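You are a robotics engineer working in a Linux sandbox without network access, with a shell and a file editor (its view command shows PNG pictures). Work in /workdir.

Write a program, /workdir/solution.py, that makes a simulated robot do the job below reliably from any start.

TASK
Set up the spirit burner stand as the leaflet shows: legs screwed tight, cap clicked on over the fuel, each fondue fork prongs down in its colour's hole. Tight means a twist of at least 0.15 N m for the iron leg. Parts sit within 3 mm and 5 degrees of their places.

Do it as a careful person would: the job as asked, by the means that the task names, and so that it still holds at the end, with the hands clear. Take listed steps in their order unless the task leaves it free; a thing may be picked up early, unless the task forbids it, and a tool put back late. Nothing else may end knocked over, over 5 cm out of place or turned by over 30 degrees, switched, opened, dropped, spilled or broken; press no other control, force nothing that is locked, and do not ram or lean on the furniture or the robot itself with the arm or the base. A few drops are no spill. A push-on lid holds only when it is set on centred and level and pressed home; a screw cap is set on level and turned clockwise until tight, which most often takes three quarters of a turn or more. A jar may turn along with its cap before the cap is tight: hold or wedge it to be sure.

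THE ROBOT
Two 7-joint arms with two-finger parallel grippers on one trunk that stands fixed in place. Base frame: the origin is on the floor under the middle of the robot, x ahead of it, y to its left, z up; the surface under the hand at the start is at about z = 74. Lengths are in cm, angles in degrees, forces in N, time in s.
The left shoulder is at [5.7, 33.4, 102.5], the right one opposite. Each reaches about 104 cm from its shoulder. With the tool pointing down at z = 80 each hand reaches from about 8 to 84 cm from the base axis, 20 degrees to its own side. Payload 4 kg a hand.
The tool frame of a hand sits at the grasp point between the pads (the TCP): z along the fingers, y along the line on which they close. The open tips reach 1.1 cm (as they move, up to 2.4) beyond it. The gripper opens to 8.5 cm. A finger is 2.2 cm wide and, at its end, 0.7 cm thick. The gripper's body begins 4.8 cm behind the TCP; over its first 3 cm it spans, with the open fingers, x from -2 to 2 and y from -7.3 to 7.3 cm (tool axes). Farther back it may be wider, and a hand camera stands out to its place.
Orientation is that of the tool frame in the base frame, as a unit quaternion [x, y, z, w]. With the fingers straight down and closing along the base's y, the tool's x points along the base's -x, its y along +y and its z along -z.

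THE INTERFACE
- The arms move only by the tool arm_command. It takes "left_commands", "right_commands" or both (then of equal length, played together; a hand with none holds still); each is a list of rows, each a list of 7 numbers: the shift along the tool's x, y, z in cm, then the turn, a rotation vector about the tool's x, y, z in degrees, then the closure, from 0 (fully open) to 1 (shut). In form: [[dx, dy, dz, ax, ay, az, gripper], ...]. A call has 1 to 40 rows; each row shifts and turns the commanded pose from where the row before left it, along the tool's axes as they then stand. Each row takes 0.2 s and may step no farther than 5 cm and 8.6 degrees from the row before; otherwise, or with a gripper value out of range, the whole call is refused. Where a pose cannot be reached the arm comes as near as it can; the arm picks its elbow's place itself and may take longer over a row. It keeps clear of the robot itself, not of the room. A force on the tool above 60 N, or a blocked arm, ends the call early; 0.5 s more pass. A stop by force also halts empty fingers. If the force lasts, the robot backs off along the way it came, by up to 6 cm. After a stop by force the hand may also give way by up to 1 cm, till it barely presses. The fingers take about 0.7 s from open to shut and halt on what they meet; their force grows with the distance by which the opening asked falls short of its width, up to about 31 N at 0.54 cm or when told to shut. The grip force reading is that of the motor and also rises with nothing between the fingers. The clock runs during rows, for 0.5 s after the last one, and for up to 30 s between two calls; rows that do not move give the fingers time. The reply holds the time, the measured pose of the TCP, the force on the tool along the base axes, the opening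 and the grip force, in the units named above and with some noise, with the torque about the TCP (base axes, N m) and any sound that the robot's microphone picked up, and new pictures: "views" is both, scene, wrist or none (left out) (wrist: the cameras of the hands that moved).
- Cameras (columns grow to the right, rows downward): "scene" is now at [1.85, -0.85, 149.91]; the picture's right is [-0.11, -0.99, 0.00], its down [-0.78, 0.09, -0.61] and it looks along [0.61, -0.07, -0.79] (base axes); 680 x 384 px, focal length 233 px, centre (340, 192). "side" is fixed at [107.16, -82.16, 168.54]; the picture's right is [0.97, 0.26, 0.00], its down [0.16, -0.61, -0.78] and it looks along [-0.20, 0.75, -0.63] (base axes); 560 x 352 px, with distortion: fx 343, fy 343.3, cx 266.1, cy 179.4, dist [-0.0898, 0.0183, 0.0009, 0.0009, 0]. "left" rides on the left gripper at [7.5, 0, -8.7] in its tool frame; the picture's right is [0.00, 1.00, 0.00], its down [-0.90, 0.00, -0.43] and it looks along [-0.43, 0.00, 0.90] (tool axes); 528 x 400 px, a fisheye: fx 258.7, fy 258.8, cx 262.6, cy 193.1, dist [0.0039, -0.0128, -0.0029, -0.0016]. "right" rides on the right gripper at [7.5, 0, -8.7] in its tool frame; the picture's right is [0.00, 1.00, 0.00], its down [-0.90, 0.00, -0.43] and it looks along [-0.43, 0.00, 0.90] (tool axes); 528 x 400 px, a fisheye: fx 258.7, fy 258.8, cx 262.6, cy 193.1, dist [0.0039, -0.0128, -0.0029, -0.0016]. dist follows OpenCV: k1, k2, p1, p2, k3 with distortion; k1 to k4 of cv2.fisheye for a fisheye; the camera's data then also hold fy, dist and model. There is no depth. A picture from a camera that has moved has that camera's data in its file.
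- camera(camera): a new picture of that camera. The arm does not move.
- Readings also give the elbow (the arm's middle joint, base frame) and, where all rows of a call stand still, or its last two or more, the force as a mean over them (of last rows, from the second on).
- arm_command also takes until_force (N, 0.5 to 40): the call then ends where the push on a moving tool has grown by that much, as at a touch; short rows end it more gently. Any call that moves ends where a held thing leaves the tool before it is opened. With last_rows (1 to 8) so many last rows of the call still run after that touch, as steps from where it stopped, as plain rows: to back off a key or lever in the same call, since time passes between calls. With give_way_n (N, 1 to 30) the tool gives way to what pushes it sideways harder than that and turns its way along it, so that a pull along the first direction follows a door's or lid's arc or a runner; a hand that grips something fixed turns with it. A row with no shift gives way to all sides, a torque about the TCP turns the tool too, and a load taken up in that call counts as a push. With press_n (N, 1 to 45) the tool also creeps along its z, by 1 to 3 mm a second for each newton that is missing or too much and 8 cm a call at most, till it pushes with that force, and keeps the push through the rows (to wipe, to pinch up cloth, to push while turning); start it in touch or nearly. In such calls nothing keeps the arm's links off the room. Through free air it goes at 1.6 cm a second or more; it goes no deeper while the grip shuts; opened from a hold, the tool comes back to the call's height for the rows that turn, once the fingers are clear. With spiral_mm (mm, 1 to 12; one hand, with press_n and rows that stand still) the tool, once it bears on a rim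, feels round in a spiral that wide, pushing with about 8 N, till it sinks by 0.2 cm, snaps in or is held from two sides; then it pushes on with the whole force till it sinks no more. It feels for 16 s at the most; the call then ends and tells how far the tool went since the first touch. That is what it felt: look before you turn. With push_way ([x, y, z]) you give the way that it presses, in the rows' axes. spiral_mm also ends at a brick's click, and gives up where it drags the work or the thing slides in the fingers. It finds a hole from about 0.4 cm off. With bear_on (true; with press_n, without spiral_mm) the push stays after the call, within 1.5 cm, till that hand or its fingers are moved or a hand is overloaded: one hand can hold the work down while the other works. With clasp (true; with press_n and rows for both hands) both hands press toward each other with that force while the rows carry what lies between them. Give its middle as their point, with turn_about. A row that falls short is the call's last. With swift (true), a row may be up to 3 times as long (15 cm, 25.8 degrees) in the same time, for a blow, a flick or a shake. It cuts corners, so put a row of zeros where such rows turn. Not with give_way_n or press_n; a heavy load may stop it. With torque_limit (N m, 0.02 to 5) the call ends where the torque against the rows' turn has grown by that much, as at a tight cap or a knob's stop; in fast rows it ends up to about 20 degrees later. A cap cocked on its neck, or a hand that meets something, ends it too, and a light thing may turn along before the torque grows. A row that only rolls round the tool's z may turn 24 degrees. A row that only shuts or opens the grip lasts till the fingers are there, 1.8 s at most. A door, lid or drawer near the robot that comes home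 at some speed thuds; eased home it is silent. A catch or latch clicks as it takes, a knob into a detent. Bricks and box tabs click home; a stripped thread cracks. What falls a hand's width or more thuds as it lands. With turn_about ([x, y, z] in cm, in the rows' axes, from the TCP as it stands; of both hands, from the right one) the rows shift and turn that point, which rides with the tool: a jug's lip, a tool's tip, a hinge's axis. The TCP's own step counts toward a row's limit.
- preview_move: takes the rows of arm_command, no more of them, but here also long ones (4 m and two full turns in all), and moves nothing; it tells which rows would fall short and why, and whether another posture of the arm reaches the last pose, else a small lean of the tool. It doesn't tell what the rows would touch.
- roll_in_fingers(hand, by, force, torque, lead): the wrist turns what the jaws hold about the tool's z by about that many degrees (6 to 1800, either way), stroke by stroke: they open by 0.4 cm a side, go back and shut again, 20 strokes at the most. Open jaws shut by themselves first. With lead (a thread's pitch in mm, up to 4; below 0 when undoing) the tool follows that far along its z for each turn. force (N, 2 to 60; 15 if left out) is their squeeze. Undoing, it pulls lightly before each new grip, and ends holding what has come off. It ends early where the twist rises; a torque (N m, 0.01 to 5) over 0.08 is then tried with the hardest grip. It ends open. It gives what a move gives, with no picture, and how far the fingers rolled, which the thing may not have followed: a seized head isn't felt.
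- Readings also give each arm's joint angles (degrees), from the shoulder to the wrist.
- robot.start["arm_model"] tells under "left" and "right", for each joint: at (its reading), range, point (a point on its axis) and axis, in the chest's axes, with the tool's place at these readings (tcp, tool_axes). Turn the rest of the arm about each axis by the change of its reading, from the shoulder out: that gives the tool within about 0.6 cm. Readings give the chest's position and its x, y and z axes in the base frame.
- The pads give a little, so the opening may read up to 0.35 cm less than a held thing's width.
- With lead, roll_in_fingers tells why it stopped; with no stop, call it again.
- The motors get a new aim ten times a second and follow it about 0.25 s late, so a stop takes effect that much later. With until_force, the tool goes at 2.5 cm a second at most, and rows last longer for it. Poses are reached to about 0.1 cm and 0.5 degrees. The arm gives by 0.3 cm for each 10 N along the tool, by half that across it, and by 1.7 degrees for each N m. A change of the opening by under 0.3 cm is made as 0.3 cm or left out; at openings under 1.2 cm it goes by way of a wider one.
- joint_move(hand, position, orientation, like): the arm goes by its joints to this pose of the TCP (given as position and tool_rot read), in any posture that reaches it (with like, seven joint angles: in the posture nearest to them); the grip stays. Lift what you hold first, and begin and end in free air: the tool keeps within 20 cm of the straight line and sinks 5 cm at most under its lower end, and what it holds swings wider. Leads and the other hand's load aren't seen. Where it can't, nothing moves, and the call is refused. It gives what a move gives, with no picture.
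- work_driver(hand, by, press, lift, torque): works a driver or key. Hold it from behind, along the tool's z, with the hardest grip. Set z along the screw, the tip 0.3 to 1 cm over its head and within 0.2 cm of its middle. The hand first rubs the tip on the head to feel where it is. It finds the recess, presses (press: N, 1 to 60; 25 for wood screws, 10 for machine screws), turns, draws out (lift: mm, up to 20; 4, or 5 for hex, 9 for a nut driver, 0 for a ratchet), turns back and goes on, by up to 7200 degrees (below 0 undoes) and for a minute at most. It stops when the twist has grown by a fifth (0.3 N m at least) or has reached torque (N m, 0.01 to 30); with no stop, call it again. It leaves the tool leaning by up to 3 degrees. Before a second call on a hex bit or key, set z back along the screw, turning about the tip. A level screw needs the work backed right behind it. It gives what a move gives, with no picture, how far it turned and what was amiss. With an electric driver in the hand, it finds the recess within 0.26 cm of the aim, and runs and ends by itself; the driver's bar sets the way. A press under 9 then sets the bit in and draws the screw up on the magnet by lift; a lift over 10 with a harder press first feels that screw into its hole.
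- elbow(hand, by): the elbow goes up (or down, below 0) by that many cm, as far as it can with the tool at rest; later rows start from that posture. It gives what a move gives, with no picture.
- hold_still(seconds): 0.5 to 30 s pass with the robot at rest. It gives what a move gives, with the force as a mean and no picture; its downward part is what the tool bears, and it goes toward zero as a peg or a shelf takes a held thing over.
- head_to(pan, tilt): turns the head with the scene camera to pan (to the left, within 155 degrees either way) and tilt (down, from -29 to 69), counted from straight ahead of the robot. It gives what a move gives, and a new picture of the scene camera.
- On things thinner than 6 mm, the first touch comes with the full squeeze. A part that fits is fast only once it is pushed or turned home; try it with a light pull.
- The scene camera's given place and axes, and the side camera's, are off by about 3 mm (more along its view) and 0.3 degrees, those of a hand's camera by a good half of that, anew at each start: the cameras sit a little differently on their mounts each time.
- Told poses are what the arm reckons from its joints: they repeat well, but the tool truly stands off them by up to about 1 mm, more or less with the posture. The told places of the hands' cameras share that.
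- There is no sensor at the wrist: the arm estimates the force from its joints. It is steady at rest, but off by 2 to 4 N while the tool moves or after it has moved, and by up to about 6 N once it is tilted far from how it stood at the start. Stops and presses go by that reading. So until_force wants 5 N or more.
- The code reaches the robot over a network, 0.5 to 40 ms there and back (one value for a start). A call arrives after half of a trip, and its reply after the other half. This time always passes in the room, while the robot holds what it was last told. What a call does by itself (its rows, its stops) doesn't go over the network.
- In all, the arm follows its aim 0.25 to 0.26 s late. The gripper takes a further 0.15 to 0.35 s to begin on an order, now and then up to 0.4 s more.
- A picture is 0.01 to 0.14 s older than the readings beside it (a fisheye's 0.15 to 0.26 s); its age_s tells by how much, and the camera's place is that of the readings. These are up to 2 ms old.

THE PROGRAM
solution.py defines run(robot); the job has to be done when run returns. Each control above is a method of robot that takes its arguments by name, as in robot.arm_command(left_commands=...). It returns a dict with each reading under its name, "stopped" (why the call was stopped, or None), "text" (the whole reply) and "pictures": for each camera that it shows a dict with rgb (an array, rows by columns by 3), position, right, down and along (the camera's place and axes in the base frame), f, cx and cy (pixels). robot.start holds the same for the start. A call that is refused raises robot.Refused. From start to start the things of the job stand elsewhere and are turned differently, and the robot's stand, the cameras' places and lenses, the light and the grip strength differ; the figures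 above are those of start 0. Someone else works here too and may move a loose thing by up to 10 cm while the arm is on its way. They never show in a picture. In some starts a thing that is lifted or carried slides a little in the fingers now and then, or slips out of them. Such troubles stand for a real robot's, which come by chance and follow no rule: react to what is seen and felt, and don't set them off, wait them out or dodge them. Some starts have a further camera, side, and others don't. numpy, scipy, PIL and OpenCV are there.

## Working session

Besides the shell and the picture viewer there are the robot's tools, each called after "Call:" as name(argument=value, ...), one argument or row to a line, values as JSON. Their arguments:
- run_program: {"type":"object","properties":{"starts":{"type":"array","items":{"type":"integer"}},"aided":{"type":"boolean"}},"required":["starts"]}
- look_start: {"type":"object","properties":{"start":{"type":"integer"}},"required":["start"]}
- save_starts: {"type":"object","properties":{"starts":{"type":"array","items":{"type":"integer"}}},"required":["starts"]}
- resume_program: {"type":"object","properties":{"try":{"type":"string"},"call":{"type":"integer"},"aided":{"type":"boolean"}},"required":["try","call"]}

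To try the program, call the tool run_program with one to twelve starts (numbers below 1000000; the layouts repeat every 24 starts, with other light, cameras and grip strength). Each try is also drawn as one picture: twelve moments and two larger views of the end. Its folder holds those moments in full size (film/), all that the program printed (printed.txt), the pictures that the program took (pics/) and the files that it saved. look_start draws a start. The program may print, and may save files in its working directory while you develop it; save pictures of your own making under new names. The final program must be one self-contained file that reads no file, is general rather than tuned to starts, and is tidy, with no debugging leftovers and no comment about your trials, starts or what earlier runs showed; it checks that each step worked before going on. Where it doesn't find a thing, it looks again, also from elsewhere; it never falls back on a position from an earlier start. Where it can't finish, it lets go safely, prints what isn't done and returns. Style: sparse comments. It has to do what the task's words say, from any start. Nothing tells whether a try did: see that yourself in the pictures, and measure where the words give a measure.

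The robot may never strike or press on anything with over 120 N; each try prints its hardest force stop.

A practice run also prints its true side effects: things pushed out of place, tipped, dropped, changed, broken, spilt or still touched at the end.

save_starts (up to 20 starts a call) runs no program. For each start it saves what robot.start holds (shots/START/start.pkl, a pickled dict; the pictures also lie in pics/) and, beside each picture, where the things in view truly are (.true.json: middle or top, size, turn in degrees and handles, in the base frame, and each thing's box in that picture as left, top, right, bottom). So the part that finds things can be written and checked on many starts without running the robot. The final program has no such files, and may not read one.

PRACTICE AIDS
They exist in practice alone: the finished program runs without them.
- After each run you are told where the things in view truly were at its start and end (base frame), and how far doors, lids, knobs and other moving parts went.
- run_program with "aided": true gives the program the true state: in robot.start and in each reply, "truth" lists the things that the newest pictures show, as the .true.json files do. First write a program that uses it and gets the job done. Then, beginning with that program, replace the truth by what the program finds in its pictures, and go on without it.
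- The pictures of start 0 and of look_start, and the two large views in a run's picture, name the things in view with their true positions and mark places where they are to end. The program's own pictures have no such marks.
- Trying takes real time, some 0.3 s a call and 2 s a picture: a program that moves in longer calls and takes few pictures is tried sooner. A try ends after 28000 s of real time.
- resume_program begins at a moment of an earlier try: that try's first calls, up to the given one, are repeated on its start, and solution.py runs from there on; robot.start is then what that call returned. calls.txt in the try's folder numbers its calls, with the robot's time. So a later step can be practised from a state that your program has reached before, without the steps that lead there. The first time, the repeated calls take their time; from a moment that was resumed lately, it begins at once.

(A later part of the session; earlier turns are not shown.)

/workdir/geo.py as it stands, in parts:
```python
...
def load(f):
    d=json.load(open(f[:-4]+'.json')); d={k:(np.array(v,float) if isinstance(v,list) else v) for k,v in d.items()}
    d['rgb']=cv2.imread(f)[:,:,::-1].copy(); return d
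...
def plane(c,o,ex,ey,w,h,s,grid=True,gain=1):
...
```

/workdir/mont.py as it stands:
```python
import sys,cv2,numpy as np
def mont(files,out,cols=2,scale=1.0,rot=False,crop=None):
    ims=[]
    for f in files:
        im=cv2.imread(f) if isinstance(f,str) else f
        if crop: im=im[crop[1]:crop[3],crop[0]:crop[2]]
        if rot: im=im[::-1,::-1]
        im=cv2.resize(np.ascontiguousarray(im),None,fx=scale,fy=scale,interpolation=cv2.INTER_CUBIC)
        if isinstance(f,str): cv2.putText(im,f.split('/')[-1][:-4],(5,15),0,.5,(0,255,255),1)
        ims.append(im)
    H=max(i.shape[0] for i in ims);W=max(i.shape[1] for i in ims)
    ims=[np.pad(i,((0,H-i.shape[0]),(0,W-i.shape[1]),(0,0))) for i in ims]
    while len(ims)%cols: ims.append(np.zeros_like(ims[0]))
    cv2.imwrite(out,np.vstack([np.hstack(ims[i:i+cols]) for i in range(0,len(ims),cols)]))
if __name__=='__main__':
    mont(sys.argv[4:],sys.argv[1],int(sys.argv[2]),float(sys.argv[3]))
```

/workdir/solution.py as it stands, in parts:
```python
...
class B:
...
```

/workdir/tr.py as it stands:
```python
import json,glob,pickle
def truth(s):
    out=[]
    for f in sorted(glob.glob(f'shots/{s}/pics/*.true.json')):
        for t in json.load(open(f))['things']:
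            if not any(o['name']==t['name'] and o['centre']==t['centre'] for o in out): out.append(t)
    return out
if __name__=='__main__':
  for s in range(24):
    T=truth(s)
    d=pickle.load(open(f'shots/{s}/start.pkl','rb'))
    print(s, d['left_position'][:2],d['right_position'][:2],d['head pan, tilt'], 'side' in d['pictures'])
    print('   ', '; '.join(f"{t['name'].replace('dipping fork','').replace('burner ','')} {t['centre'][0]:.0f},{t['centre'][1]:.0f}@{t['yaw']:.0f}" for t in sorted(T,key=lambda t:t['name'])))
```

View /workdir/v/a.png

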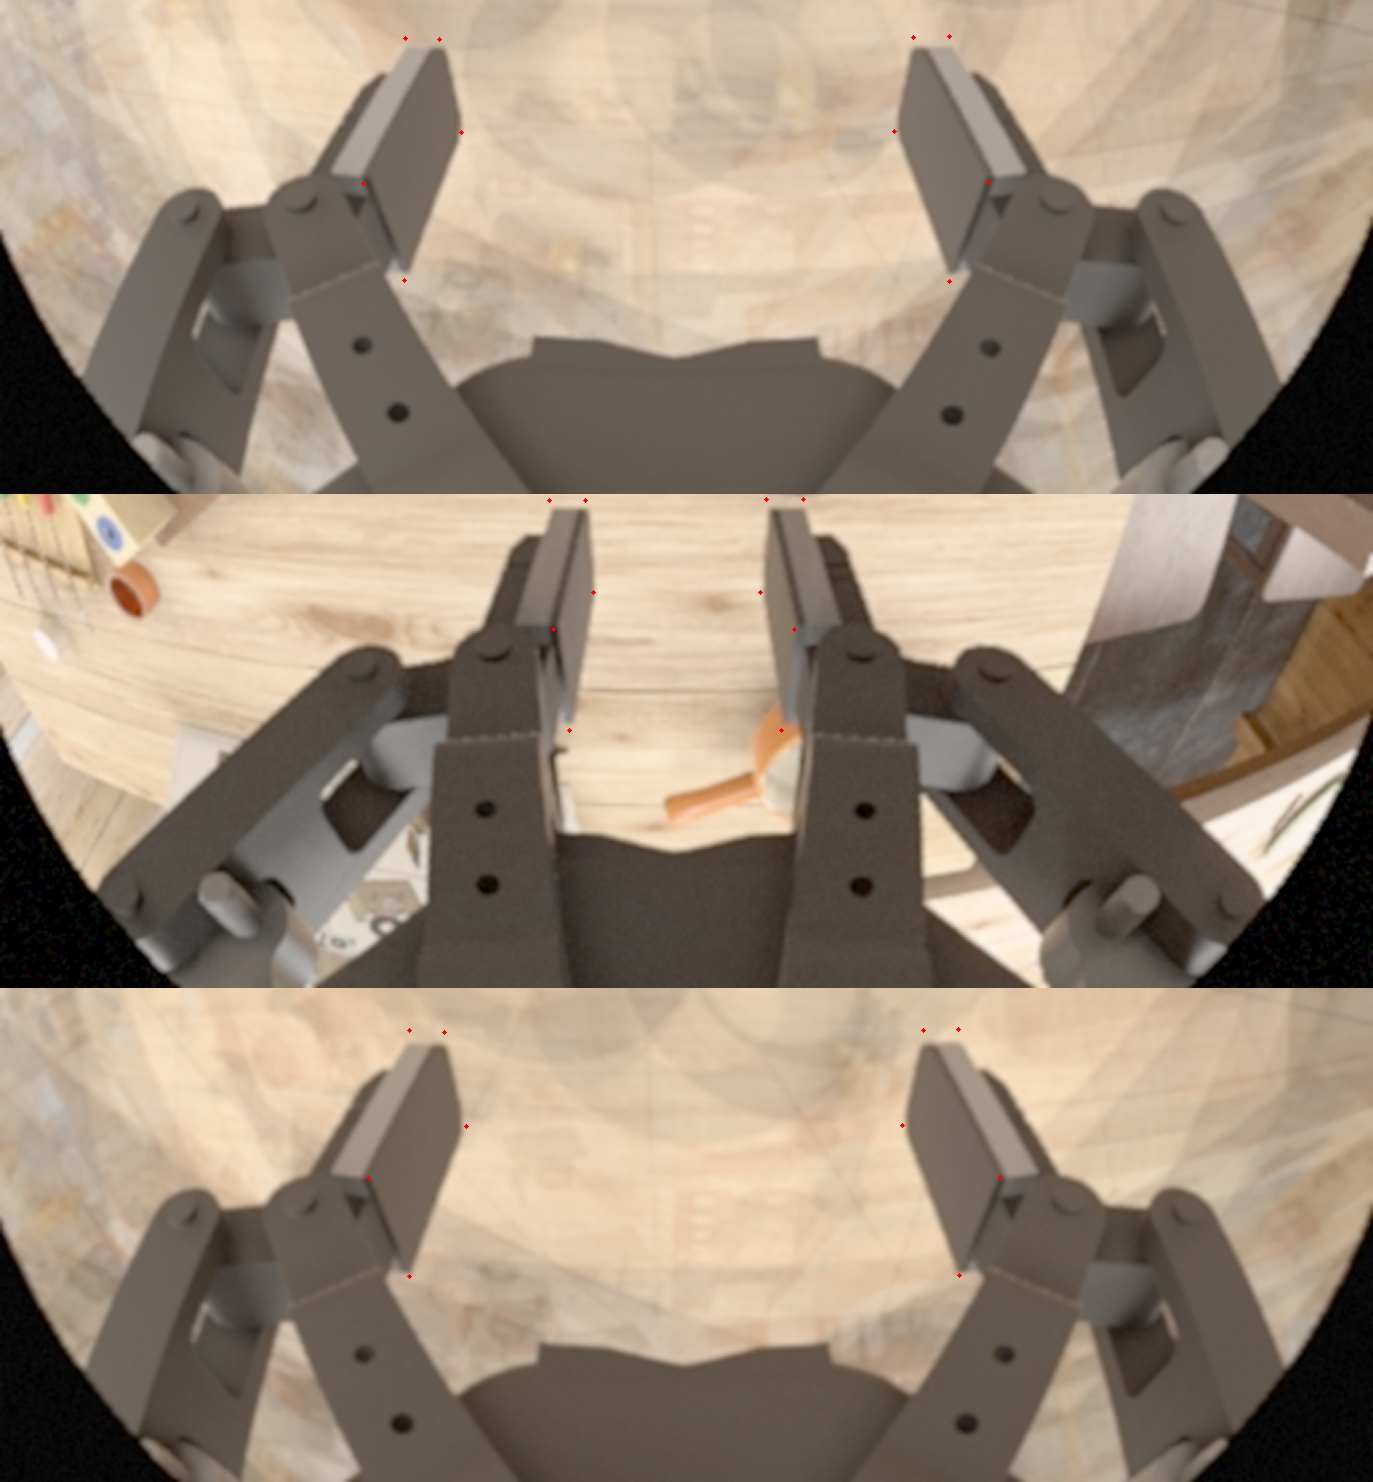

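Call:
save_starts(
  starts=[24,25,26,27,28,29,30,31,32,33,34,35,36,37,38,39,40,41,42,43],
)

```text
shots/24: start.pkl, pics/000_scene.true.json, pics/000_right.true.json, pics/000_left.true.json, pics/000_side.true.json
shots/25: start.pkl, pics/000_scene.true.json, pics/000_right.true.json, pics/000_left.true.json, pics/000_side.true.json
shots/26: start.pkl, pics/000_scene.true.json, pics/000_right.true.json, pics/000_left.true.json, pics/000_side.true.json
shots/27: start.pkl, pics/000_scene.true.json, pics/000_right.true.json, pics/000_left.true.json, pics/000_side.true.json
shots/28: start.pkl, pics/000_scene.true.json, pics/000_right.true.json, pics/000_left.true.json, pics/000_side.true.json
shots/29: start.pkl, pics/000_scene.true.json, pics/000_right.true.json, pics/000_left.true.json, pics/000_side.true.json
shots/30: start.pkl, pics/000_scene.true.json, pics/000_right.true.json, pics/000_left.true.json, pics/000_side.true.json
shots/31: start.pkl, pics/000_scene.true.json, pics/000_right.true.json, pics/000_left.true.json, pics/000_side.true.json
shots/32: start.pkl, pics/000_scene.true.json, pics/000_right.true.json, pics/000_left.true.json, pics/000_side.true.json
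shots/33: start.pkl, pics/000_scene.true.json, pics/000_right.true.json, pics/000_left.true.json, pics/000_side.true.json
shots/34: start.pkl, pics/000_scene.true.json, pics/000_right.true.json, pics/000_left.true.json, pics/000_side.true.json
shots/35: start.pkl, pics/000_scene.true.json, pics/000_right.true.json, pics/000_left.true.json, pics/000_side.true.json
shots/36: start.pkl, pics/000_scene.true.json, pics/000_right.true.json, pics/000_left.true.json, pics/000_side.true.json
shots/37: start.pkl, pics/000_scene.true.json, pics/000_right.true.json, pics/000_left.true.json, pics/000_side.true.json
shots/38: start.pkl, pics/000_scene.true.json, pics/000_right.true.json, pics/000_left.true.json, pics/000_side.true.json
shots/39: start.pkl, pics/000_scene.true.json, pics/000_right.true.json, pics/000_left.true.json, pics/000_side.true.json
shots/40: start.pkl, pics/000_scene.true.json, pics/000_right.true.json, pics/000_left.true.json, pics/000_side.true.json
shots/41: start.pkl, pics/000_scene.true.json, pics/000_right.true.json, pics/000_left.true.json, pics/000_side.true.json
shots/42: start.pkl, pics/000_scene.true.json, pics/000_right.true.json, pics/000_left.true.json, pics/000_side.true.json
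shots/43: start.pkl, pics/000_scene.true.json, pics/000_right.true.json, pics/000_left.true.json, pics/000_side.true.json
```

Call:
save_starts(
  starts=[44,45,46,47,48,49,50,51,52,53,54,55,56,57,58,59,60,61,62,63],
)

```text
shots/44: start.pkl, pics/000_scene.true.json, pics/000_right.true.json, pics/000_left.true.json, pics/000_side.true.json
shots/45: start.pkl, pics/000_scene.true.json, pics/000_right.true.json, pics/000_left.true.json, pics/000_side.true.json
shots/46: start.pkl, pics/000_scene.true.json, pics/000_right.true.json, pics/000_left.true.json, pics/000_side.true.json
shots/47: start.pkl, pics/000_scene.true.json, pics/000_right.true.json, pics/000_left.true.json, pics/000_side.true.json
shots/48: start.pkl, pics/000_scene.true.json, pics/000_right.true.json, pics/000_left.true.json, pics/000_side.true.json
shots/49: start.pkl, pics/000_scene.true.json, pics/000_right.true.json, pics/000_left.true.json, pics/000_side.true.json
shots/50: start.pkl, pics/000_scene.true.json, pics/000_right.true.json, pics/000_left.true.json, pics/000_side.true.json
shots/51: start.pkl, pics/000_scene.true.json, pics/000_right.true.json, pics/000_left.true.json, pics/000_side.true.json
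shots/52: start.pkl, pics/000_scene.true.json, pics/000_right.true.json, pics/000_left.true.json, pics/000_side.true.json
shots/53: start.pkl, pics/000_scene.true.json, pics/000_right.true.json, pics/000_left.true.json, pics/000_side.true.json
shots/54: start.pkl, pics/000_scene.true.json, pics/000_right.true.json, pics/000_left.true.json, pics/000_side.true.json
shots/55: start.pkl, pics/000_scene.true.json, pics/000_right.true.json, pics/000_left.true.json, pics/000_side.true.json
shots/56: start.pkl, pics/000_scene.true.json, pics/000_right.true.json, pics/000_left.true.json, pics/000_side.true.json
shots/57: start.pkl, pics/000_scene.true.json, pics/000_right.true.json, pics/000_left.true.json, pics/000_side.true.json
shots/58: start.pkl, pics/000_scene.true.json, pics/000_right.true.json, pics/000_left.true.json, pics/000_side.true.json
shots/59: start.pkl, pics/000_scene.true.json, pics/000_right.true.json, pics/000_left.true.json, pics/000_side.true.json
shots/60: start.pkl, pics/000_scene.true.json, pics/000_right.true.json, pics/000_left.true.json, pics/000_side.true.json
shots/61: start.pkl, pics/000_scene.true.json, pics/000_right.true.json, pics/000_left.true.json, pics/000_side.true.json
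shots/62: start.pkl, pics/000_scene.true.json, pics/000_right.true.json, pics/000_left.true.json, pics/000_side.true.json
shots/63: start.pkl, pics/000_scene.true.json, pics/000_right.true.json, pics/000_left.true.json, pics/000_side.true.json
```

```bash
cd /workdir; cat > t1.py <<'E'
from geo import *
import pickle
from tr import truth
ims=[];K=set();F=[]
for s in range(64):
    d=pickle.load(open(f'shots/{s}/start.pkl','rb'))
    for h in ('left','right'):
        c=d['pictures'][h];ims.append(c['rgb']);K.add((c['f'],c['fy'],c['cx'],c['cy'],tuple(c['dist']),c['rgb'].shape))
    F.append((int(d['pictures']['scene']['f']),'side' in d['pictures']))
    if s>=24:
        a=[t['centre'] for t in truth(s) if t['name']=='fondue board'];b=[t['centre'] for t in truth(s%24) if t['name']=='fondue board']
        if a!=b: print('diff',s,a,b)
print(K,F)
im=np.median(ims,0);im=(255*(im/255)**.55).astype(np.uint8)[:,:,::-1]
S=5;x0,y0=0,215
im=cv2.resize(im[y0:,x0:290],None,fx=S,fy=S,interpolation=cv2.INTER_CUBIC)
for x in range(0,290,20):
    cv2.putText(im,str(x),(x*S-10,12),0,.4,(255,0,0),1)
    for y in range(220,400,20):
        cv2.circle(im,(x*S+2,(y-y0)*S+2),2,(0,0,255),-1)
        if x==0: cv2.putText(im,str(y),(5,(y-y0)*S),0,.4,(0,255,255),1)
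cv2.imwrite('v/a.png',im)
E
python3 t1.py
```

```text
diff 32 [[49.3, 4.6, 77.5]] [[49.3, 4.7, 77.5]]
diff 34 [[50.3, 3.4, 77.5]] [[50.3, 3.5, 77.5]]
diff 43 [[61.6, -3.4, 77.5]] [[61.6, -3.3, 77.5]]
diff 47 [[61.6, 0.2, 77.5]] [[61.6, 0.1, 77.5]]
diff 48 [[65.8, 8.7, 77.5]] [[65.8, 8.8, 77.5]]
diff 58 [[50.3, 3.4, 77.5]] [[50.3, 3.5, 77.5]]
{(258.7, 258.8, 262.6, 193.1, (np.float64(0.0039), np.float64(-0.0128), np.float64(-0.0029), np.float64(-0.0016)), (400, 528, 3))} [(233, True), (318, True), (296, True), (271, True), (284, True), (276, True), (256, True), (233, True), (242, True), (311, True), (318, True), (273, True), (276, True), (241, True), (236, True), (283, True), (302, True), (277, True), (284, True), (281, True), (263, True), (254, True), (241, True), (288, True), (313, True), (249, True), (297, True), (242, True), (319, True), (297, True), (288, True), (318, True), (273, True), (300, True), (288, True), (256, True), (284, True), (319, True), (233, True), (265, True), (265, True), (232, True), (258, True), (273, True), (232, True), (268, True), (304, True), (234, True), (287, True), (255, True), (296, True), (237, True), (268, True), (281, True), (264, True), (281, True), (267, True), (262, True), (260, True), (260, True), (273, True), (250, True), (229, True), (299, True)]
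```

View /workdir/v/a.png

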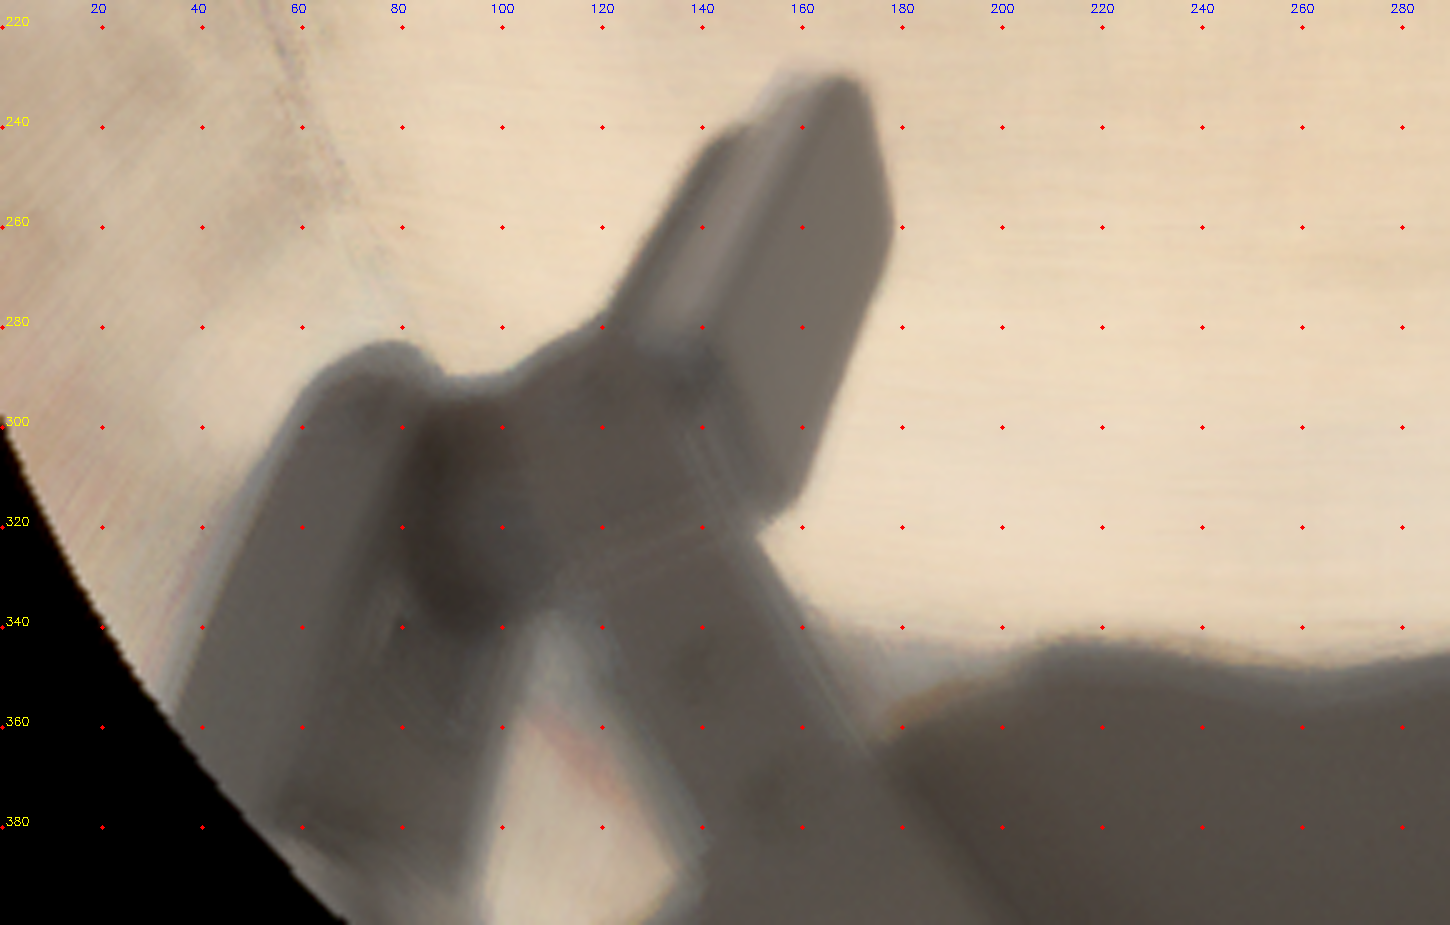

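```bash
cd /workdir; cat > t1.py <<'E'
from geo import *
import pickle
from mont import mont
ims=[]
for s,cam,h in ((2,'scene','left'),(4,'scene','right'),(10,'side','right'),(9,'side','left'),(13,'side','left'),(4,'side','right')):
    d=pickle.load(open(f'shots/{s}/start.pkl','rb'));c=d['pictures'][cam];p=np.array(d[h+'_position'])
    v=c['position']-p;v/=np.linalg.norm(v)
    ex=np.array([0,1,0.]) if abs(v[0])>abs(v[1]) else np.array([-1.,0,0])
    print(s,v,ex)
    ims.append(plane(c,p+[0,0,10],ex,[0,0,1],30,36,17,gain=1.4))
mont(ims,'v/a.png',3)
E
python3 t1.py
```

```text
2 [-0.65 -0.44  0.61] [0. 1. 0.]
4 [-0.68  0.36  0.63] [0. 1. 0.]
10 [-0.15 -0.91  0.38] [-1.  0.  0.]
9 [0.59 0.74 0.31] [-1.  0.  0.]
13 [0.79 0.18 0.59] [0. 1. 0.]
4 [ 0.5  -0.76  0.42] [-1.  0.  0.]
```

View /workdir/v/a.png

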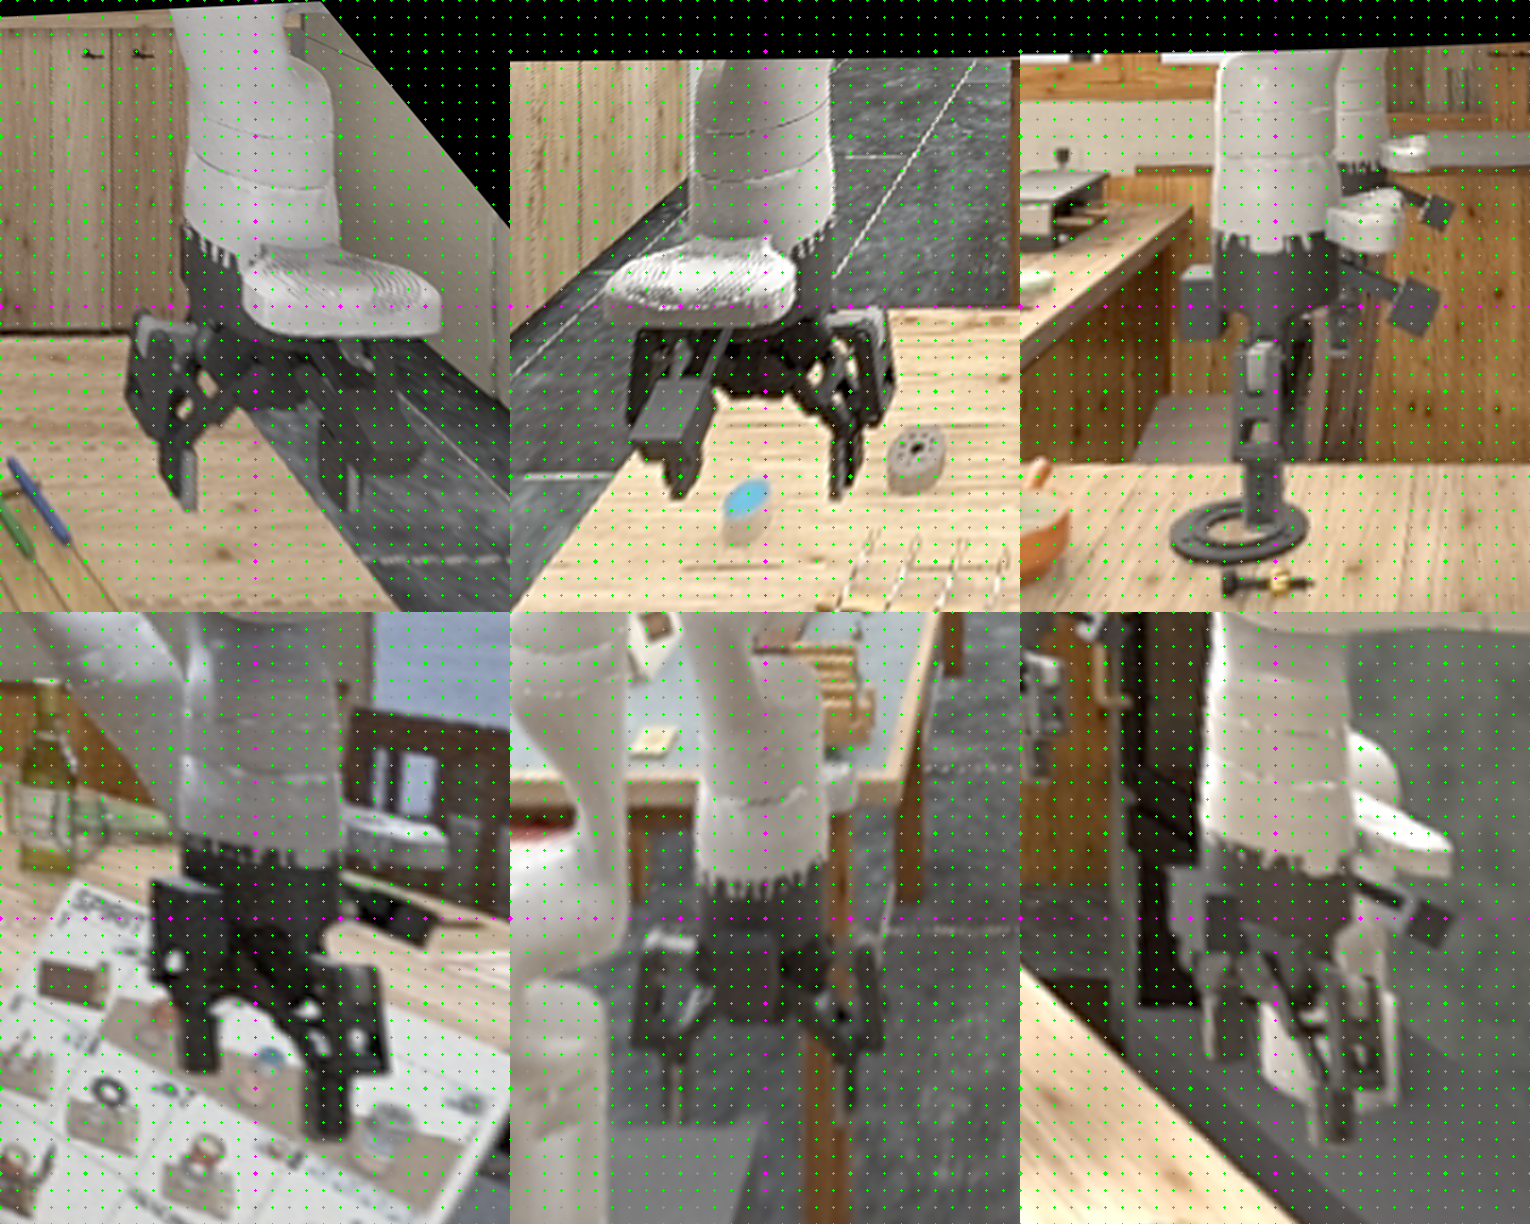

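```bash
cd /workdir; mkdir -p src; cat > src/a_base.py <<'E'
"""Sets up the spirit burner stand: cup, fuel, cap, legs, pot ring, caquelon, forks."""
import itertools

import cv2
import numpy as np
from scipy import ndimage
from scipy.optimize import least_squares
from scipy.spatial import cKDTree
from scipy.spatial.transform import Rotation

X, Y, UP = np.eye(3)
DOWN = np.diag([-1.0, 1.0, -1.0])
HANDS = ("left", "right")
TABLE = 74.0


def vec(*values):
    return np.array(values, float)


def norm(v):
    return np.linalg.norm(v, axis=-1)


def unit(v):
    v = np.asarray(v, float)
    return v / np.maximum(norm(v), 1e-9)[..., None]


def turn(axis, degrees):
    return Rotation.from_rotvec(unit(axis) * np.radians(degrees)).as_matrix()


def heading(degrees):
    a = np.radians(degrees)
    return np.stack([np.cos(a), np.sin(a), 0 * a], -1)


def bearing(v):
    return np.degrees(np.arctan2(v[1], v[0]))


def wrap(degrees, period=360.0):
    return (degrees + period / 2) % period - period / 2


def between(a, b):
    return np.degrees(np.arccos(np.clip(unit(a) @ unit(b), -1, 1)))


def at_height(p, z):
    return vec(p[0], p[1], z)


def align(a, b):
    """The shortest turn that takes direction a to direction b."""
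    axis = np.cross(a, b)
    return turn(axis if norm(axis) > 1e-9 else np.cross(a, [0.6, 0.8, 0.01]), between(a, b))


class Pose:
    def __init__(self, p, R=np.eye(3)):
        self.p, self.R = np.array(p, float), np.array(R, float)

    def __matmul__(self, other):
        if isinstance(other, Pose):
            return Pose(self.p + self.R @ other.p, self.R @ other.R)
        return self.p + np.asarray(other, float) @ self.R.T

    def __add__(self, shift):
        return Pose(self.p + shift, self.R)

    def inverse(self):
        return Pose(-self.R.T @ self.p, self.R.T)

    def back(self, distance):
        return self + -distance * self.z

    def about(self, point, R):
        return Pose(point + R @ (self.p - point), R @ self.R)

    def twist_to(self, other):
        return Rotation.from_matrix(self.R.T @ other.R).as_rotvec(degrees=True)

    def toward(self, other, part):
        R = Rotation.from_rotvec(self.twist_to(other) * part, degrees=True).as_matrix()
        return Pose(self.p + (other.p - self.p) * part, self.R @ R)

    @property
    def z(self):
        return self.R[:, 2]

    @property
    def yaw(self):
        return bearing(self.R[:, 0])


def flat(p, yaw=0.0):
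    return Pose(p, turn(UP, yaw))


def tool_axes(yaw, tilt=0.0):
    """Fingers down, the camera looking toward yaw; tilt swings the fingers that way too."""
    return turn(UP, yaw) @ turn(Y, -tilt) @ DOWN


class Failed(Exception):
    pass


E
cat > src/b_arm.py <<'E'
class Kinematics:
    """The arm's chain, reckoned from its straight posture."""

    def __init__(self, model, chest):
        self.low, self.high = np.array(model["range"], float).T
        self.axes = unit(model["axis"]) @ chest.R.T
        self.points = chest @ model["point"]
        self.tcp = chest @ model["tcp"]
        self.tool = Rotation.from_matrix(chest.R @ np.array(model["tool_axes"]).T).as_matrix()
        points, axes, tcp, tool = self.forward(-np.array([model["at"]], float))
        self.points, self.axes, self.tcp, self.tool = points[0], axes[0], tcp[0], tool[0]
        self.wrist_in_tool = self.tool.T @ (self.points[5] - self.tcp)
        a, b = self.axes[4], self.axes[5]
        self.wrist_frame = np.array([unit(np.cross(b, a)), unit(np.cross(a, np.cross(b, a))), a]).T

    def chain(self, q):
        R = np.broadcast_to(np.eye(3), (len(q), 3, 3))
        t = np.zeros((len(q), 3))
        points, axes = [], []
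        for j in range(q.shape[1]):
            points.append(t + R @ self.points[j])
            axes.append(R @ self.axes[j])
            R = R @ Rotation.from_rotvec(np.radians(q[:, j, None]) * self.axes[j]).as_matrix()
            t = points[-1] - R @ self.points[j]
        return np.stack(points, 1), np.stack(axes, 1), t, R

    def forward(self, q):
        points, axes, t, R = self.chain(q)
        return points, axes, t + R @ self.tcp, R @ self.tool

    def inverse(self, p, R, swivel, flip):
        """Joint angles for many poses at a given third joint and wrist side, and which exist."""
        wrist = p + R @ self.wrist_in_tool
        d = wrist - self.points[1]
        upper, fore = norm(self.points[3] - self.points[1]), norm(self.points[5] - self.points[3])
        span = np.clip(norm(d), 20, upper + fore - 0.2)
        bend = np.arccos((span ** 2 - upper ** 2 - fore ** 2) / (2 * upper * fore))
        q = np.zeros((len(p), 4))
        q[:, 2], q[:, 3] = swivel, np.degrees(bend)
        _, _, t, F = self.chain(q)
        w = t + F @ self.points[5] - self.points[1]
        lean = np.arccos(np.clip(d[:, 2] / np.hypot(w[:, 0], w[:, 2]), -1, 1))
        q[:, 1] = np.degrees(lean - np.arctan2(w[:, 0], w[:, 2]))
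        out = np.arctan2(w[:, 1], np.hypot(w[:, 0], w[:, 2]) * np.sin(lean))
        q[:, 0] = np.degrees(np.arctan2(d[:, 1], d[:, 0]) - out) * np.sign(self.axes[0, 2])
        free = [0, 1, 3]
        for _ in range(5):
            points, axes, t, F = self.chain(q)
            w = t + F @ self.points[5]
            miss = wrist - w
            J = np.cross(axes[:, free], w[:, None] - points[:, free])
            step = np.linalg.solve(J @ J.transpose(0, 2, 1) + 0.5 * np.eye(3), J @ miss[..., None])
            q[:, free] += np.clip(np.degrees(step[..., 0]), -10, 10)
        M = self.wrist_frame.T @ F.transpose(0, 2, 1) @ R @ self.tool.T @ self.wrist_frame
        side = np.where(flip, -1.0, 1.0)
        rest = np.degrees([np.arctan2(side * M[:, 1, 2], side * M[:, 0, 2]),
                           side * np.arccos(np.clip(M[:, 2, 2], -1, 1)),
                           np.arctan2(side * M[:, 2, 1], -side * M[:, 2, 0])]).T
        q = wrap(np.c_[q, rest])
        return q, norm(miss) < 0.3

    def margin(self, q):
        return np.minimum(q - self.low, self.high - q)


E
cat > t1.py <<'E'
exec(open('src/a_base.py').read()+open('src/b_arm.py').read())
import pickle,time
np.set_printoptions(precision=2,suppress=True,linewidth=150)
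st,log=pickle.load(open('runs/006_start15/log.pkl','rb'))
K={h:Kinematics(st['arm_model'][h],Pose(st['chest position'],np.array(st['chest axes']).T)) for h in HANDS}
print(K['left'].points,K['left'].axes,K['right'].axes,K['left'].wrist_in_tool)
for h,r in log[:16:2]:
    q=np.array([r[h+'_joint angles']]);p=np.array(r[h+'_position']);R=Rotation.from_quat(r[h+'_tool_rot']).as_matrix()
    _,_,pp,RR=K[h].forward(q)
    qq,ok=K[h].inverse(p[None],R[None],q[:,2],q[:,5]<0)
    print(h,pp[0]-p,norm(Pose(p,R).twist_to(Pose(p,RR[0]))).round(2),qq[0]-q[0],ok)
t=time.time();K[h].inverse(np.tile(p,(5000,1)),np.tile(R,(5000,1,1)),-30,np.zeros(5000,bool));print(time.time()-t)
E
python3 t1.py
```

```text
[[  6.01  33.01  89.64]
 [  6.01  33.55 102.48]
 [  6.01  34.18 123.51]
 [  6.    33.54 144.55]
 [  6.01  32.9  165.4 ]
 [  6.    32.89 176.  ]
 [  6.    32.87 192.75]] [[ 0.  0. -1.]
 [ 0.  1.  0.]
 [ 0.  0.  1.]
 [ 0.  1.  0.]
 [ 0. -0.  1.]
 [ 0.  1.  0.]
 [ 0.  0.  1.]] [[ 0.  0.  1.]
 [ 0.  1.  0.]
 [-0. -0. -1.]
 [ 0.  1.  0.]
 [-0.  0. -1.]
 [ 0.  1. -0.]
 [ 0.  0. -1.]] [ -0.    -0.03 -30.95]
right [ 0.01 -0.   -0.  ] 0.11 [ 0.07 -0.02 -0.    0.03  0.01 -0.01  0.03] [ True]
right [ 0.   -0.06  0.05] 0.12 [ 0.05  0.08  0.    0.08 -0.06 -0.04 -0.09] [ True]
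right [-0.04 -0.03 -0.02] 0.21 [-0.07 -0.05  0.    0.22 -0.02 -0.21 -0.05] [ True]
right [-0.04  0.02 -0.02] 0.06 [ 0.02 -0.    0.    0.03 -0.02  0.05 -0.05] [ True]
left [ 0.02 -0.01 -0.  ] 0.07 [ 0.04 -0.    0.    0.   -0.04  0.05 -0.04] [ True]
left [-0.02 -0.01 -0.03] 0.14 [ 0.1  -0.03 -0.   -0.01  0.13  0.02 -0.18] [ True]
left [ 0.02 -0.01 -0.02] 0.1 [ 0.1  -0.06  0.    0.05  0.48  0.02 -0.59] [ True]
left [0.07 0.01 0.06] 0.16 [ 0.15  0.05  0.    0.04  0.35  0.09 -0.37] [ True]
0.040069580078125
```

```bash
cd /workdir; cat > exp_common.py <<'E'
import pickle
np.set_printoptions(precision=2, suppress=True, linewidth=160)
class Ex:
    def __init__(s,robot,model=None):
        s.r=robot;s.last=st=robot.start;s.g={'left':0.,'right':0.};s.log=[]
        s.K={h:Kinematics(st['arm_model'][h],Pose(st['chest position'],np.array(st['chest axes']).T)) for h in HANDS}
    def pose(s,h): return Pose(s.last[h+'_position'],Rotation.from_quat(s.last[h+'_tool_rot']).as_matrix())
    def say(s,h,tag,goal=None):
        r=s.last;P=s.pose(h)
        print(f"{tag:10s} t{r['clock']:.0f} p{P.p} "+(f"e{P.p-goal.p} {norm(P.twist_to(goal)):.1f} " if goal else '')+f"F{r.get(h+'_mean force',r[h+'_force'])} M{r[h+'_moment']} o{r[h+'_opening']} g{r[h+'_finger_force']}",r['stopped'] or '',[l for l in r['text'].split('\n') if not l.startswith(('left','right','clock','chest','head','stopped','truth'))] or '')
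        s.log.append((tag,h,r))
    def jm(s,h,P,also=(),tag='jm'):
        K=s.K[h];best=None;q0=np.array(s.last[h+'_joint angles'])
        for sw in (-10,-30,-50,-70,-90,15):
            for fl in (False,True):
                Ps=[P,*also];q,ok=K.inverse(np.array([a.p for a in Ps]),np.array([a.R for a in Ps]),sw,np.full(len(Ps),fl))
                m=K.margin(q).min()
                if not ok.all() or m<2 or np.abs(q-q[0]).max()>100: continue
                c=np.abs(q[0]-q0)@[1,1,1,1,1,1,.3]/100+abs(sw+35)/40+10/m
                if best is None or c<best[0]: best=(c,q[0])
        if best is None: raise Failed('no ik '+str(P.p))
        s.last=s.r.joint_move(hand=h,position=P.p.tolist(),orientation=Rotation.from_matrix(P.R).as_quat().tolist(),like=best[1].tolist())
        print('   q',np.array(s.last[h+'_joint angles']),'want',best[1].round(0))
        s.say(h,tag,P)
    def line(s,h,P,step=3.,still=0,tag='line',**kw):
        P0=s.pose(h);rv=P0.twist_to(P);d=P.p-P0.p
        n=max(1,int(np.ceil(max(norm(d)/step,norm(rv)/8))))
        rows=[[*map(float,P0.toward(P,i/n).R.T@d/n),*map(float,rv/n),s.g[h]] for i in range(n)]+[[0,0,0,0,0,0,s.g[h]]]*still
        while rows:
            s.last=s.r.arm_command(**{h+'_commands':rows[:40]},**kw);rows=rows[40:]
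            if s.last['stopped']: break
        s.say(h,tag,P)
    def cmd(s,h,rows,tag='cmd',**kw):
        s.last=s.r.arm_command(**{h+'_commands':[[*r,s.g[h]] for r in rows]},**kw);s.say(h,tag)
    def grip(s,h,w,**kw):
        s.g[h]=float(np.clip(1-w/8.5,0,1));s.cmd(h,[[0]*6]*2,tag='grip',**kw)
    def pic(s,h,tag='pic'):
        r=s.r.camera(camera=h);s.log.append((tag,h,r))
    def save(s): pickle.dump(s.log,open('log.pkl','wb'))
def find(st,name): return [t for t in st['truth'] if t['name']==name]
E
cat > exp1.py <<'E'
def run(robot):
    e=Ex(robot)
    try: main(e,robot)
    finally: e.save()
def main(e,robot):
    st=robot.start
    b=find(st,'fondue board')[0];B=flat(at_height(b['centre'],74),b['yaw'])
    c=B@[-3.5,0,0]
    e.jm('left',Pose([40,45,100],tool_axes(60)))
    h='right'
    R=tool_axes(-20)
    e.grip(h,0)
    for nm,p in (('table',vec(62,-45,74)),('board',B@[2,5,0])):
        e.jm(h,Pose(at_height(p,90),R));e.line(h,Pose(at_height(p,79.5),R))
        e.line(h,Pose(at_height(p,75),R),step=.3,until_force=5,tag=nm);e.line(h,Pose(at_height(p,90),R))
    for nm,w,zg,zp in (('burner cup',5,76.6,78.4),('fuel tin',4.1,77.8,79.9),('burner cap',5.7,76.2,80)):
        p=np.array(find(st,nm)[0]['centre'])
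        R=tool_axes(-20,12 if nm=='fuel tin' else 0)
        e.grip(h,w+2)
        e.jm(h,Pose(at_height(p,88),R));e.line(h,Pose(at_height(p,zg),R));e.line(h,Pose(at_height(p,zg),R),views='wrist')
        e.grip(h,0,views='wrist')
        e.line(h,Pose(at_height(p,88),R),still=3)
        R=tool_axes(40,12 if nm=='fuel tin' else 0)
        R=tool_axes(-30,12 if nm=='fuel tin' else 0)
        e.jm(h,Pose(at_height(c,88),R));e.line(h,Pose(at_height(c,zp+3),R));e.line(h,Pose(at_height(c,zp+3),R),views='wrist')
        e.line(h,Pose(at_height(c,zp-1.5),R),step=.3,until_force=6,tag='touch',views='wrist')
        if nm=='burner cap':
            for f in (10,20,30,40):
                e.cmd(h,[[0]*6]*5,press_n=f,tag=f'press{f}')
        else: e.cmd(h,[[0]*6]*5,press_n=8,spiral_mm=3,tag='spiral',views='wrist')
        e.grip(h,w+1.5)
        e.line(h,Pose(at_height(c,86),R),views='wrist',still=2)
    e.line(h,Pose(at_height(c,84)-5*heading(-30),tool_axes(-30,40)),views='wrist',still=2)
E
cat src/a_base.py src/b_arm.py exp_common.py exp1.py > solution.py
```

```text
(no output)
```

Call:
run_program(
  starts=[15],
  aided=true,
)

```text
start 15: the program ran to its end; ended at 115 s after 53 calls; force stops 0; side effects: none; picture: runs/009_start15/film.png
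truly, at the start (base frame, cm): fondue board middle [45.9, 2.6, 77.5], turned -60.0 degrees; burner cup middle [66.1, -11.6, 75.2], turned -178.0 degrees; fuel tin middle [74.9, -32.2, 75.4], turned -68.0 degrees; pot ring middle [48.4, 41.8, 74.7], turned 84.0 degrees; small caquelon middle [77.1, 43.2, 77.4], turned -70.0 degrees; red dipping fork middle [60.6, -19.5, 76.1], turned -98.0 degrees; yellow dipping fork middle [59.9, -23.6, 76.1], turned -98.0 degrees; green dipping fork middle [59.3, -27.8, 76.1], turned -98.0 degrees; blue dipping fork middle [58.7, -32.0, 76.1], turned -98.0 degrees; iron leg middle [79.1, 21.6, 75.3], turned 84.0 degrees; iron leg middle [38.8, 25.7, 75.3], turned -100.0 degrees; iron leg middle [49.1, 26.2, 75.3], turned 164.0 degrees; burner cap middle [53.4, -40.4, 75.1], turned 176.0 degrees; fork rest middle [57.7, -25.4, 75.0], turned -98.0 degrees
truly, at the end (base frame, cm): fondue board middle [45.8, 2.4, 77.5], turned -59.0 degrees; burner cup middle [44.0, 5.6, 77.2], turned 168.0 degrees; fuel tin middle [44.1, 5.6, 77.8], turned -80.0 degrees; pot ring middle [48.4, 41.8, 74.7], turned 84.0 degrees; small caquelon middle [77.1, 43.2, 77.4], turned -70.0 degrees; red dipping fork middle [60.6, -19.5, 76.1], turned -98.0 degrees; yellow dipping fork middle [59.9, -23.6, 76.1], turned -98.0 degrees; green dipping fork middle [59.3, -27.8, 76.1], turned -98.0 degrees; blue dipping fork middle [58.7, -32.0, 76.1], turned -98.0 degrees; iron leg middle [79.1, 21.6, 75.3], turned 84.0 degrees; iron leg middle [38.8, 25.7, 75.3], turned -100.0 degrees; iron leg middle [49.1, 26.2, 75.3], turned 164.0 degrees; burner cap middle [44.0, 5.6, 78.5], turned 163.0 degrees; fork rest middle [57.7, -25.4, 75.0], turned -98.0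 degrees
 the commanded pose is now the measured one ['the right tool went since the first touch: [-0.11, -0.21, -1.36]']
grip       t81 p[44.14  5.43 80.82] F[-1.33, -0.31, 2.06] M[0.13, -0.06, -0.05] o5.63 g0.0  
line       t82 p[44.15  5.63 86.  ] e[ 0. -0.  0.] 0.3 F[-0.15, -0.94, -0.08] M[0.24, 0.01, -0.13] o5.63 g0.0  
grip       t84 p[44.15  5.63 86.01] F[-0.13, -0.89, -0.35] M[0.24, 0.0, -0.13] o7.77 g0.1  
   q [-28.6  36.9 -31.3  93.3  22.2  56.1 150. ] want [-28.  37. -30.  93.  21.  56. 151.]
jm         t88 p[ 53.37 -40.34  88.08] e[-0.03  0.06  0.08] 0.2 F[-1.3, 0.4, 0.8] M[0.09, -0.02, 0.01] o7.77 g0.1  
line       t90 p[ 53.41 -40.34  76.12] e[ 0.01  0.06 -0.08] 0.1 F[-1.6, -0.8, 0.5] M[0.22, -0.25, 0.03] o7.77 g0.1  
line       t91 p[ 53.41 -40.45  76.23] e[ 0.01 -0.05  0.03] 0.5 F[-0.8, -1.3, 0.7] M[0.2, 0.0, 0.06] o7.77 g0.1  
grip       t92 p[ 53.42 -40.46  76.25] F[-1.14, -1.02, 0.9] M[0.2, -0.11, -0.06] o5.63 g31.6  
line       t94 p[ 53.42 -40.36  88.03] e[0.02 0.04 0.03] 0.4 F[-1.19, -2.93, -1.53] M[0.42, -0.11, -0.05] o5.63 g31.2  
   q [ 28.8  43.8 -29.9  79.2  22.6  62.7  88. ] want [ 29.  44. -30.  79.  23.  63.  88.]
jm         t98 p[44.12  5.7  88.02] e[-0.03  0.07  0.02] 0.3 F[0.0, -0.4, -2.5] M[0.11, -0.14, -0.05] o5.63 g31.7  
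line       t99 p[44.17  5.61 83.01] e[ 0.02 -0.02  0.01] 0.3 F[-0.8, 1.5, 0.4] M[-0.22, -0.01, -0.05] o5.63 g31.8  
line       t100 p[44.18  5.62 83.03] e[ 0.03 -0.01  0.03] 0.3 F[-1.0, 1.4, -0.3] M[-0.21, -0.09, -0.06] o5.63 g31.5  
touch      t103 p[44.18  5.56 80.63] e[ 0.03 -0.07  2.13] 0.3 F[-0.7, 0.1, 0.9] M[-0.03, 0.05, 0.14] o5.63 g31.6 stopped in row 11 (right hand): the force on the tool changed by as much as was asked; the commanded pose now lies on the row's line, as far along as the tool got 
press10    t104 p[44.21  5.58 80.61] F[-1.81, -1.47, 8.06] M[-0.17, 0.23, 0.16] o5.63 g31.5  
press20    t106 p[44.3   5.63 80.52] F[-1.8, -2.67, 17.45] M[-0.47, 0.35, 0.24] o5.63 g31.7  
press30    t107 p[44.03  5.61 79.25] F[-5.32, -4.86, 20.84] M[-0.13, 0.13, 0.09] o5.61 g31.0  ['heard: snap']
press40    t109 p[44.09  5.59 78.6 ] F[-8.62, -9.53, 33.96] M[-0.13, 0.33, 0.13] o5.57 g31.2  
grip       t111 p[44.1   5.54 78.62] F[-0.52, -0.22, 0.53] M[-0.03, -0.16, -0.03] o7.28 g0.1  
line       t112 p[44.22  5.65 83.78] e[ 0.07  0.02 -2.22] 0.3 F[0.13, 0.46, -0.36] M[-0.03, 0.07, 0.01] o7.28 g0.1  
line       t115 p[39.82  8.16 84.02] e[0.   0.03 0.02] 0.2 F[1.35, -0.19, 2.24] M[0.28, 0.42, -0.07] o7.28 g0.1
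```

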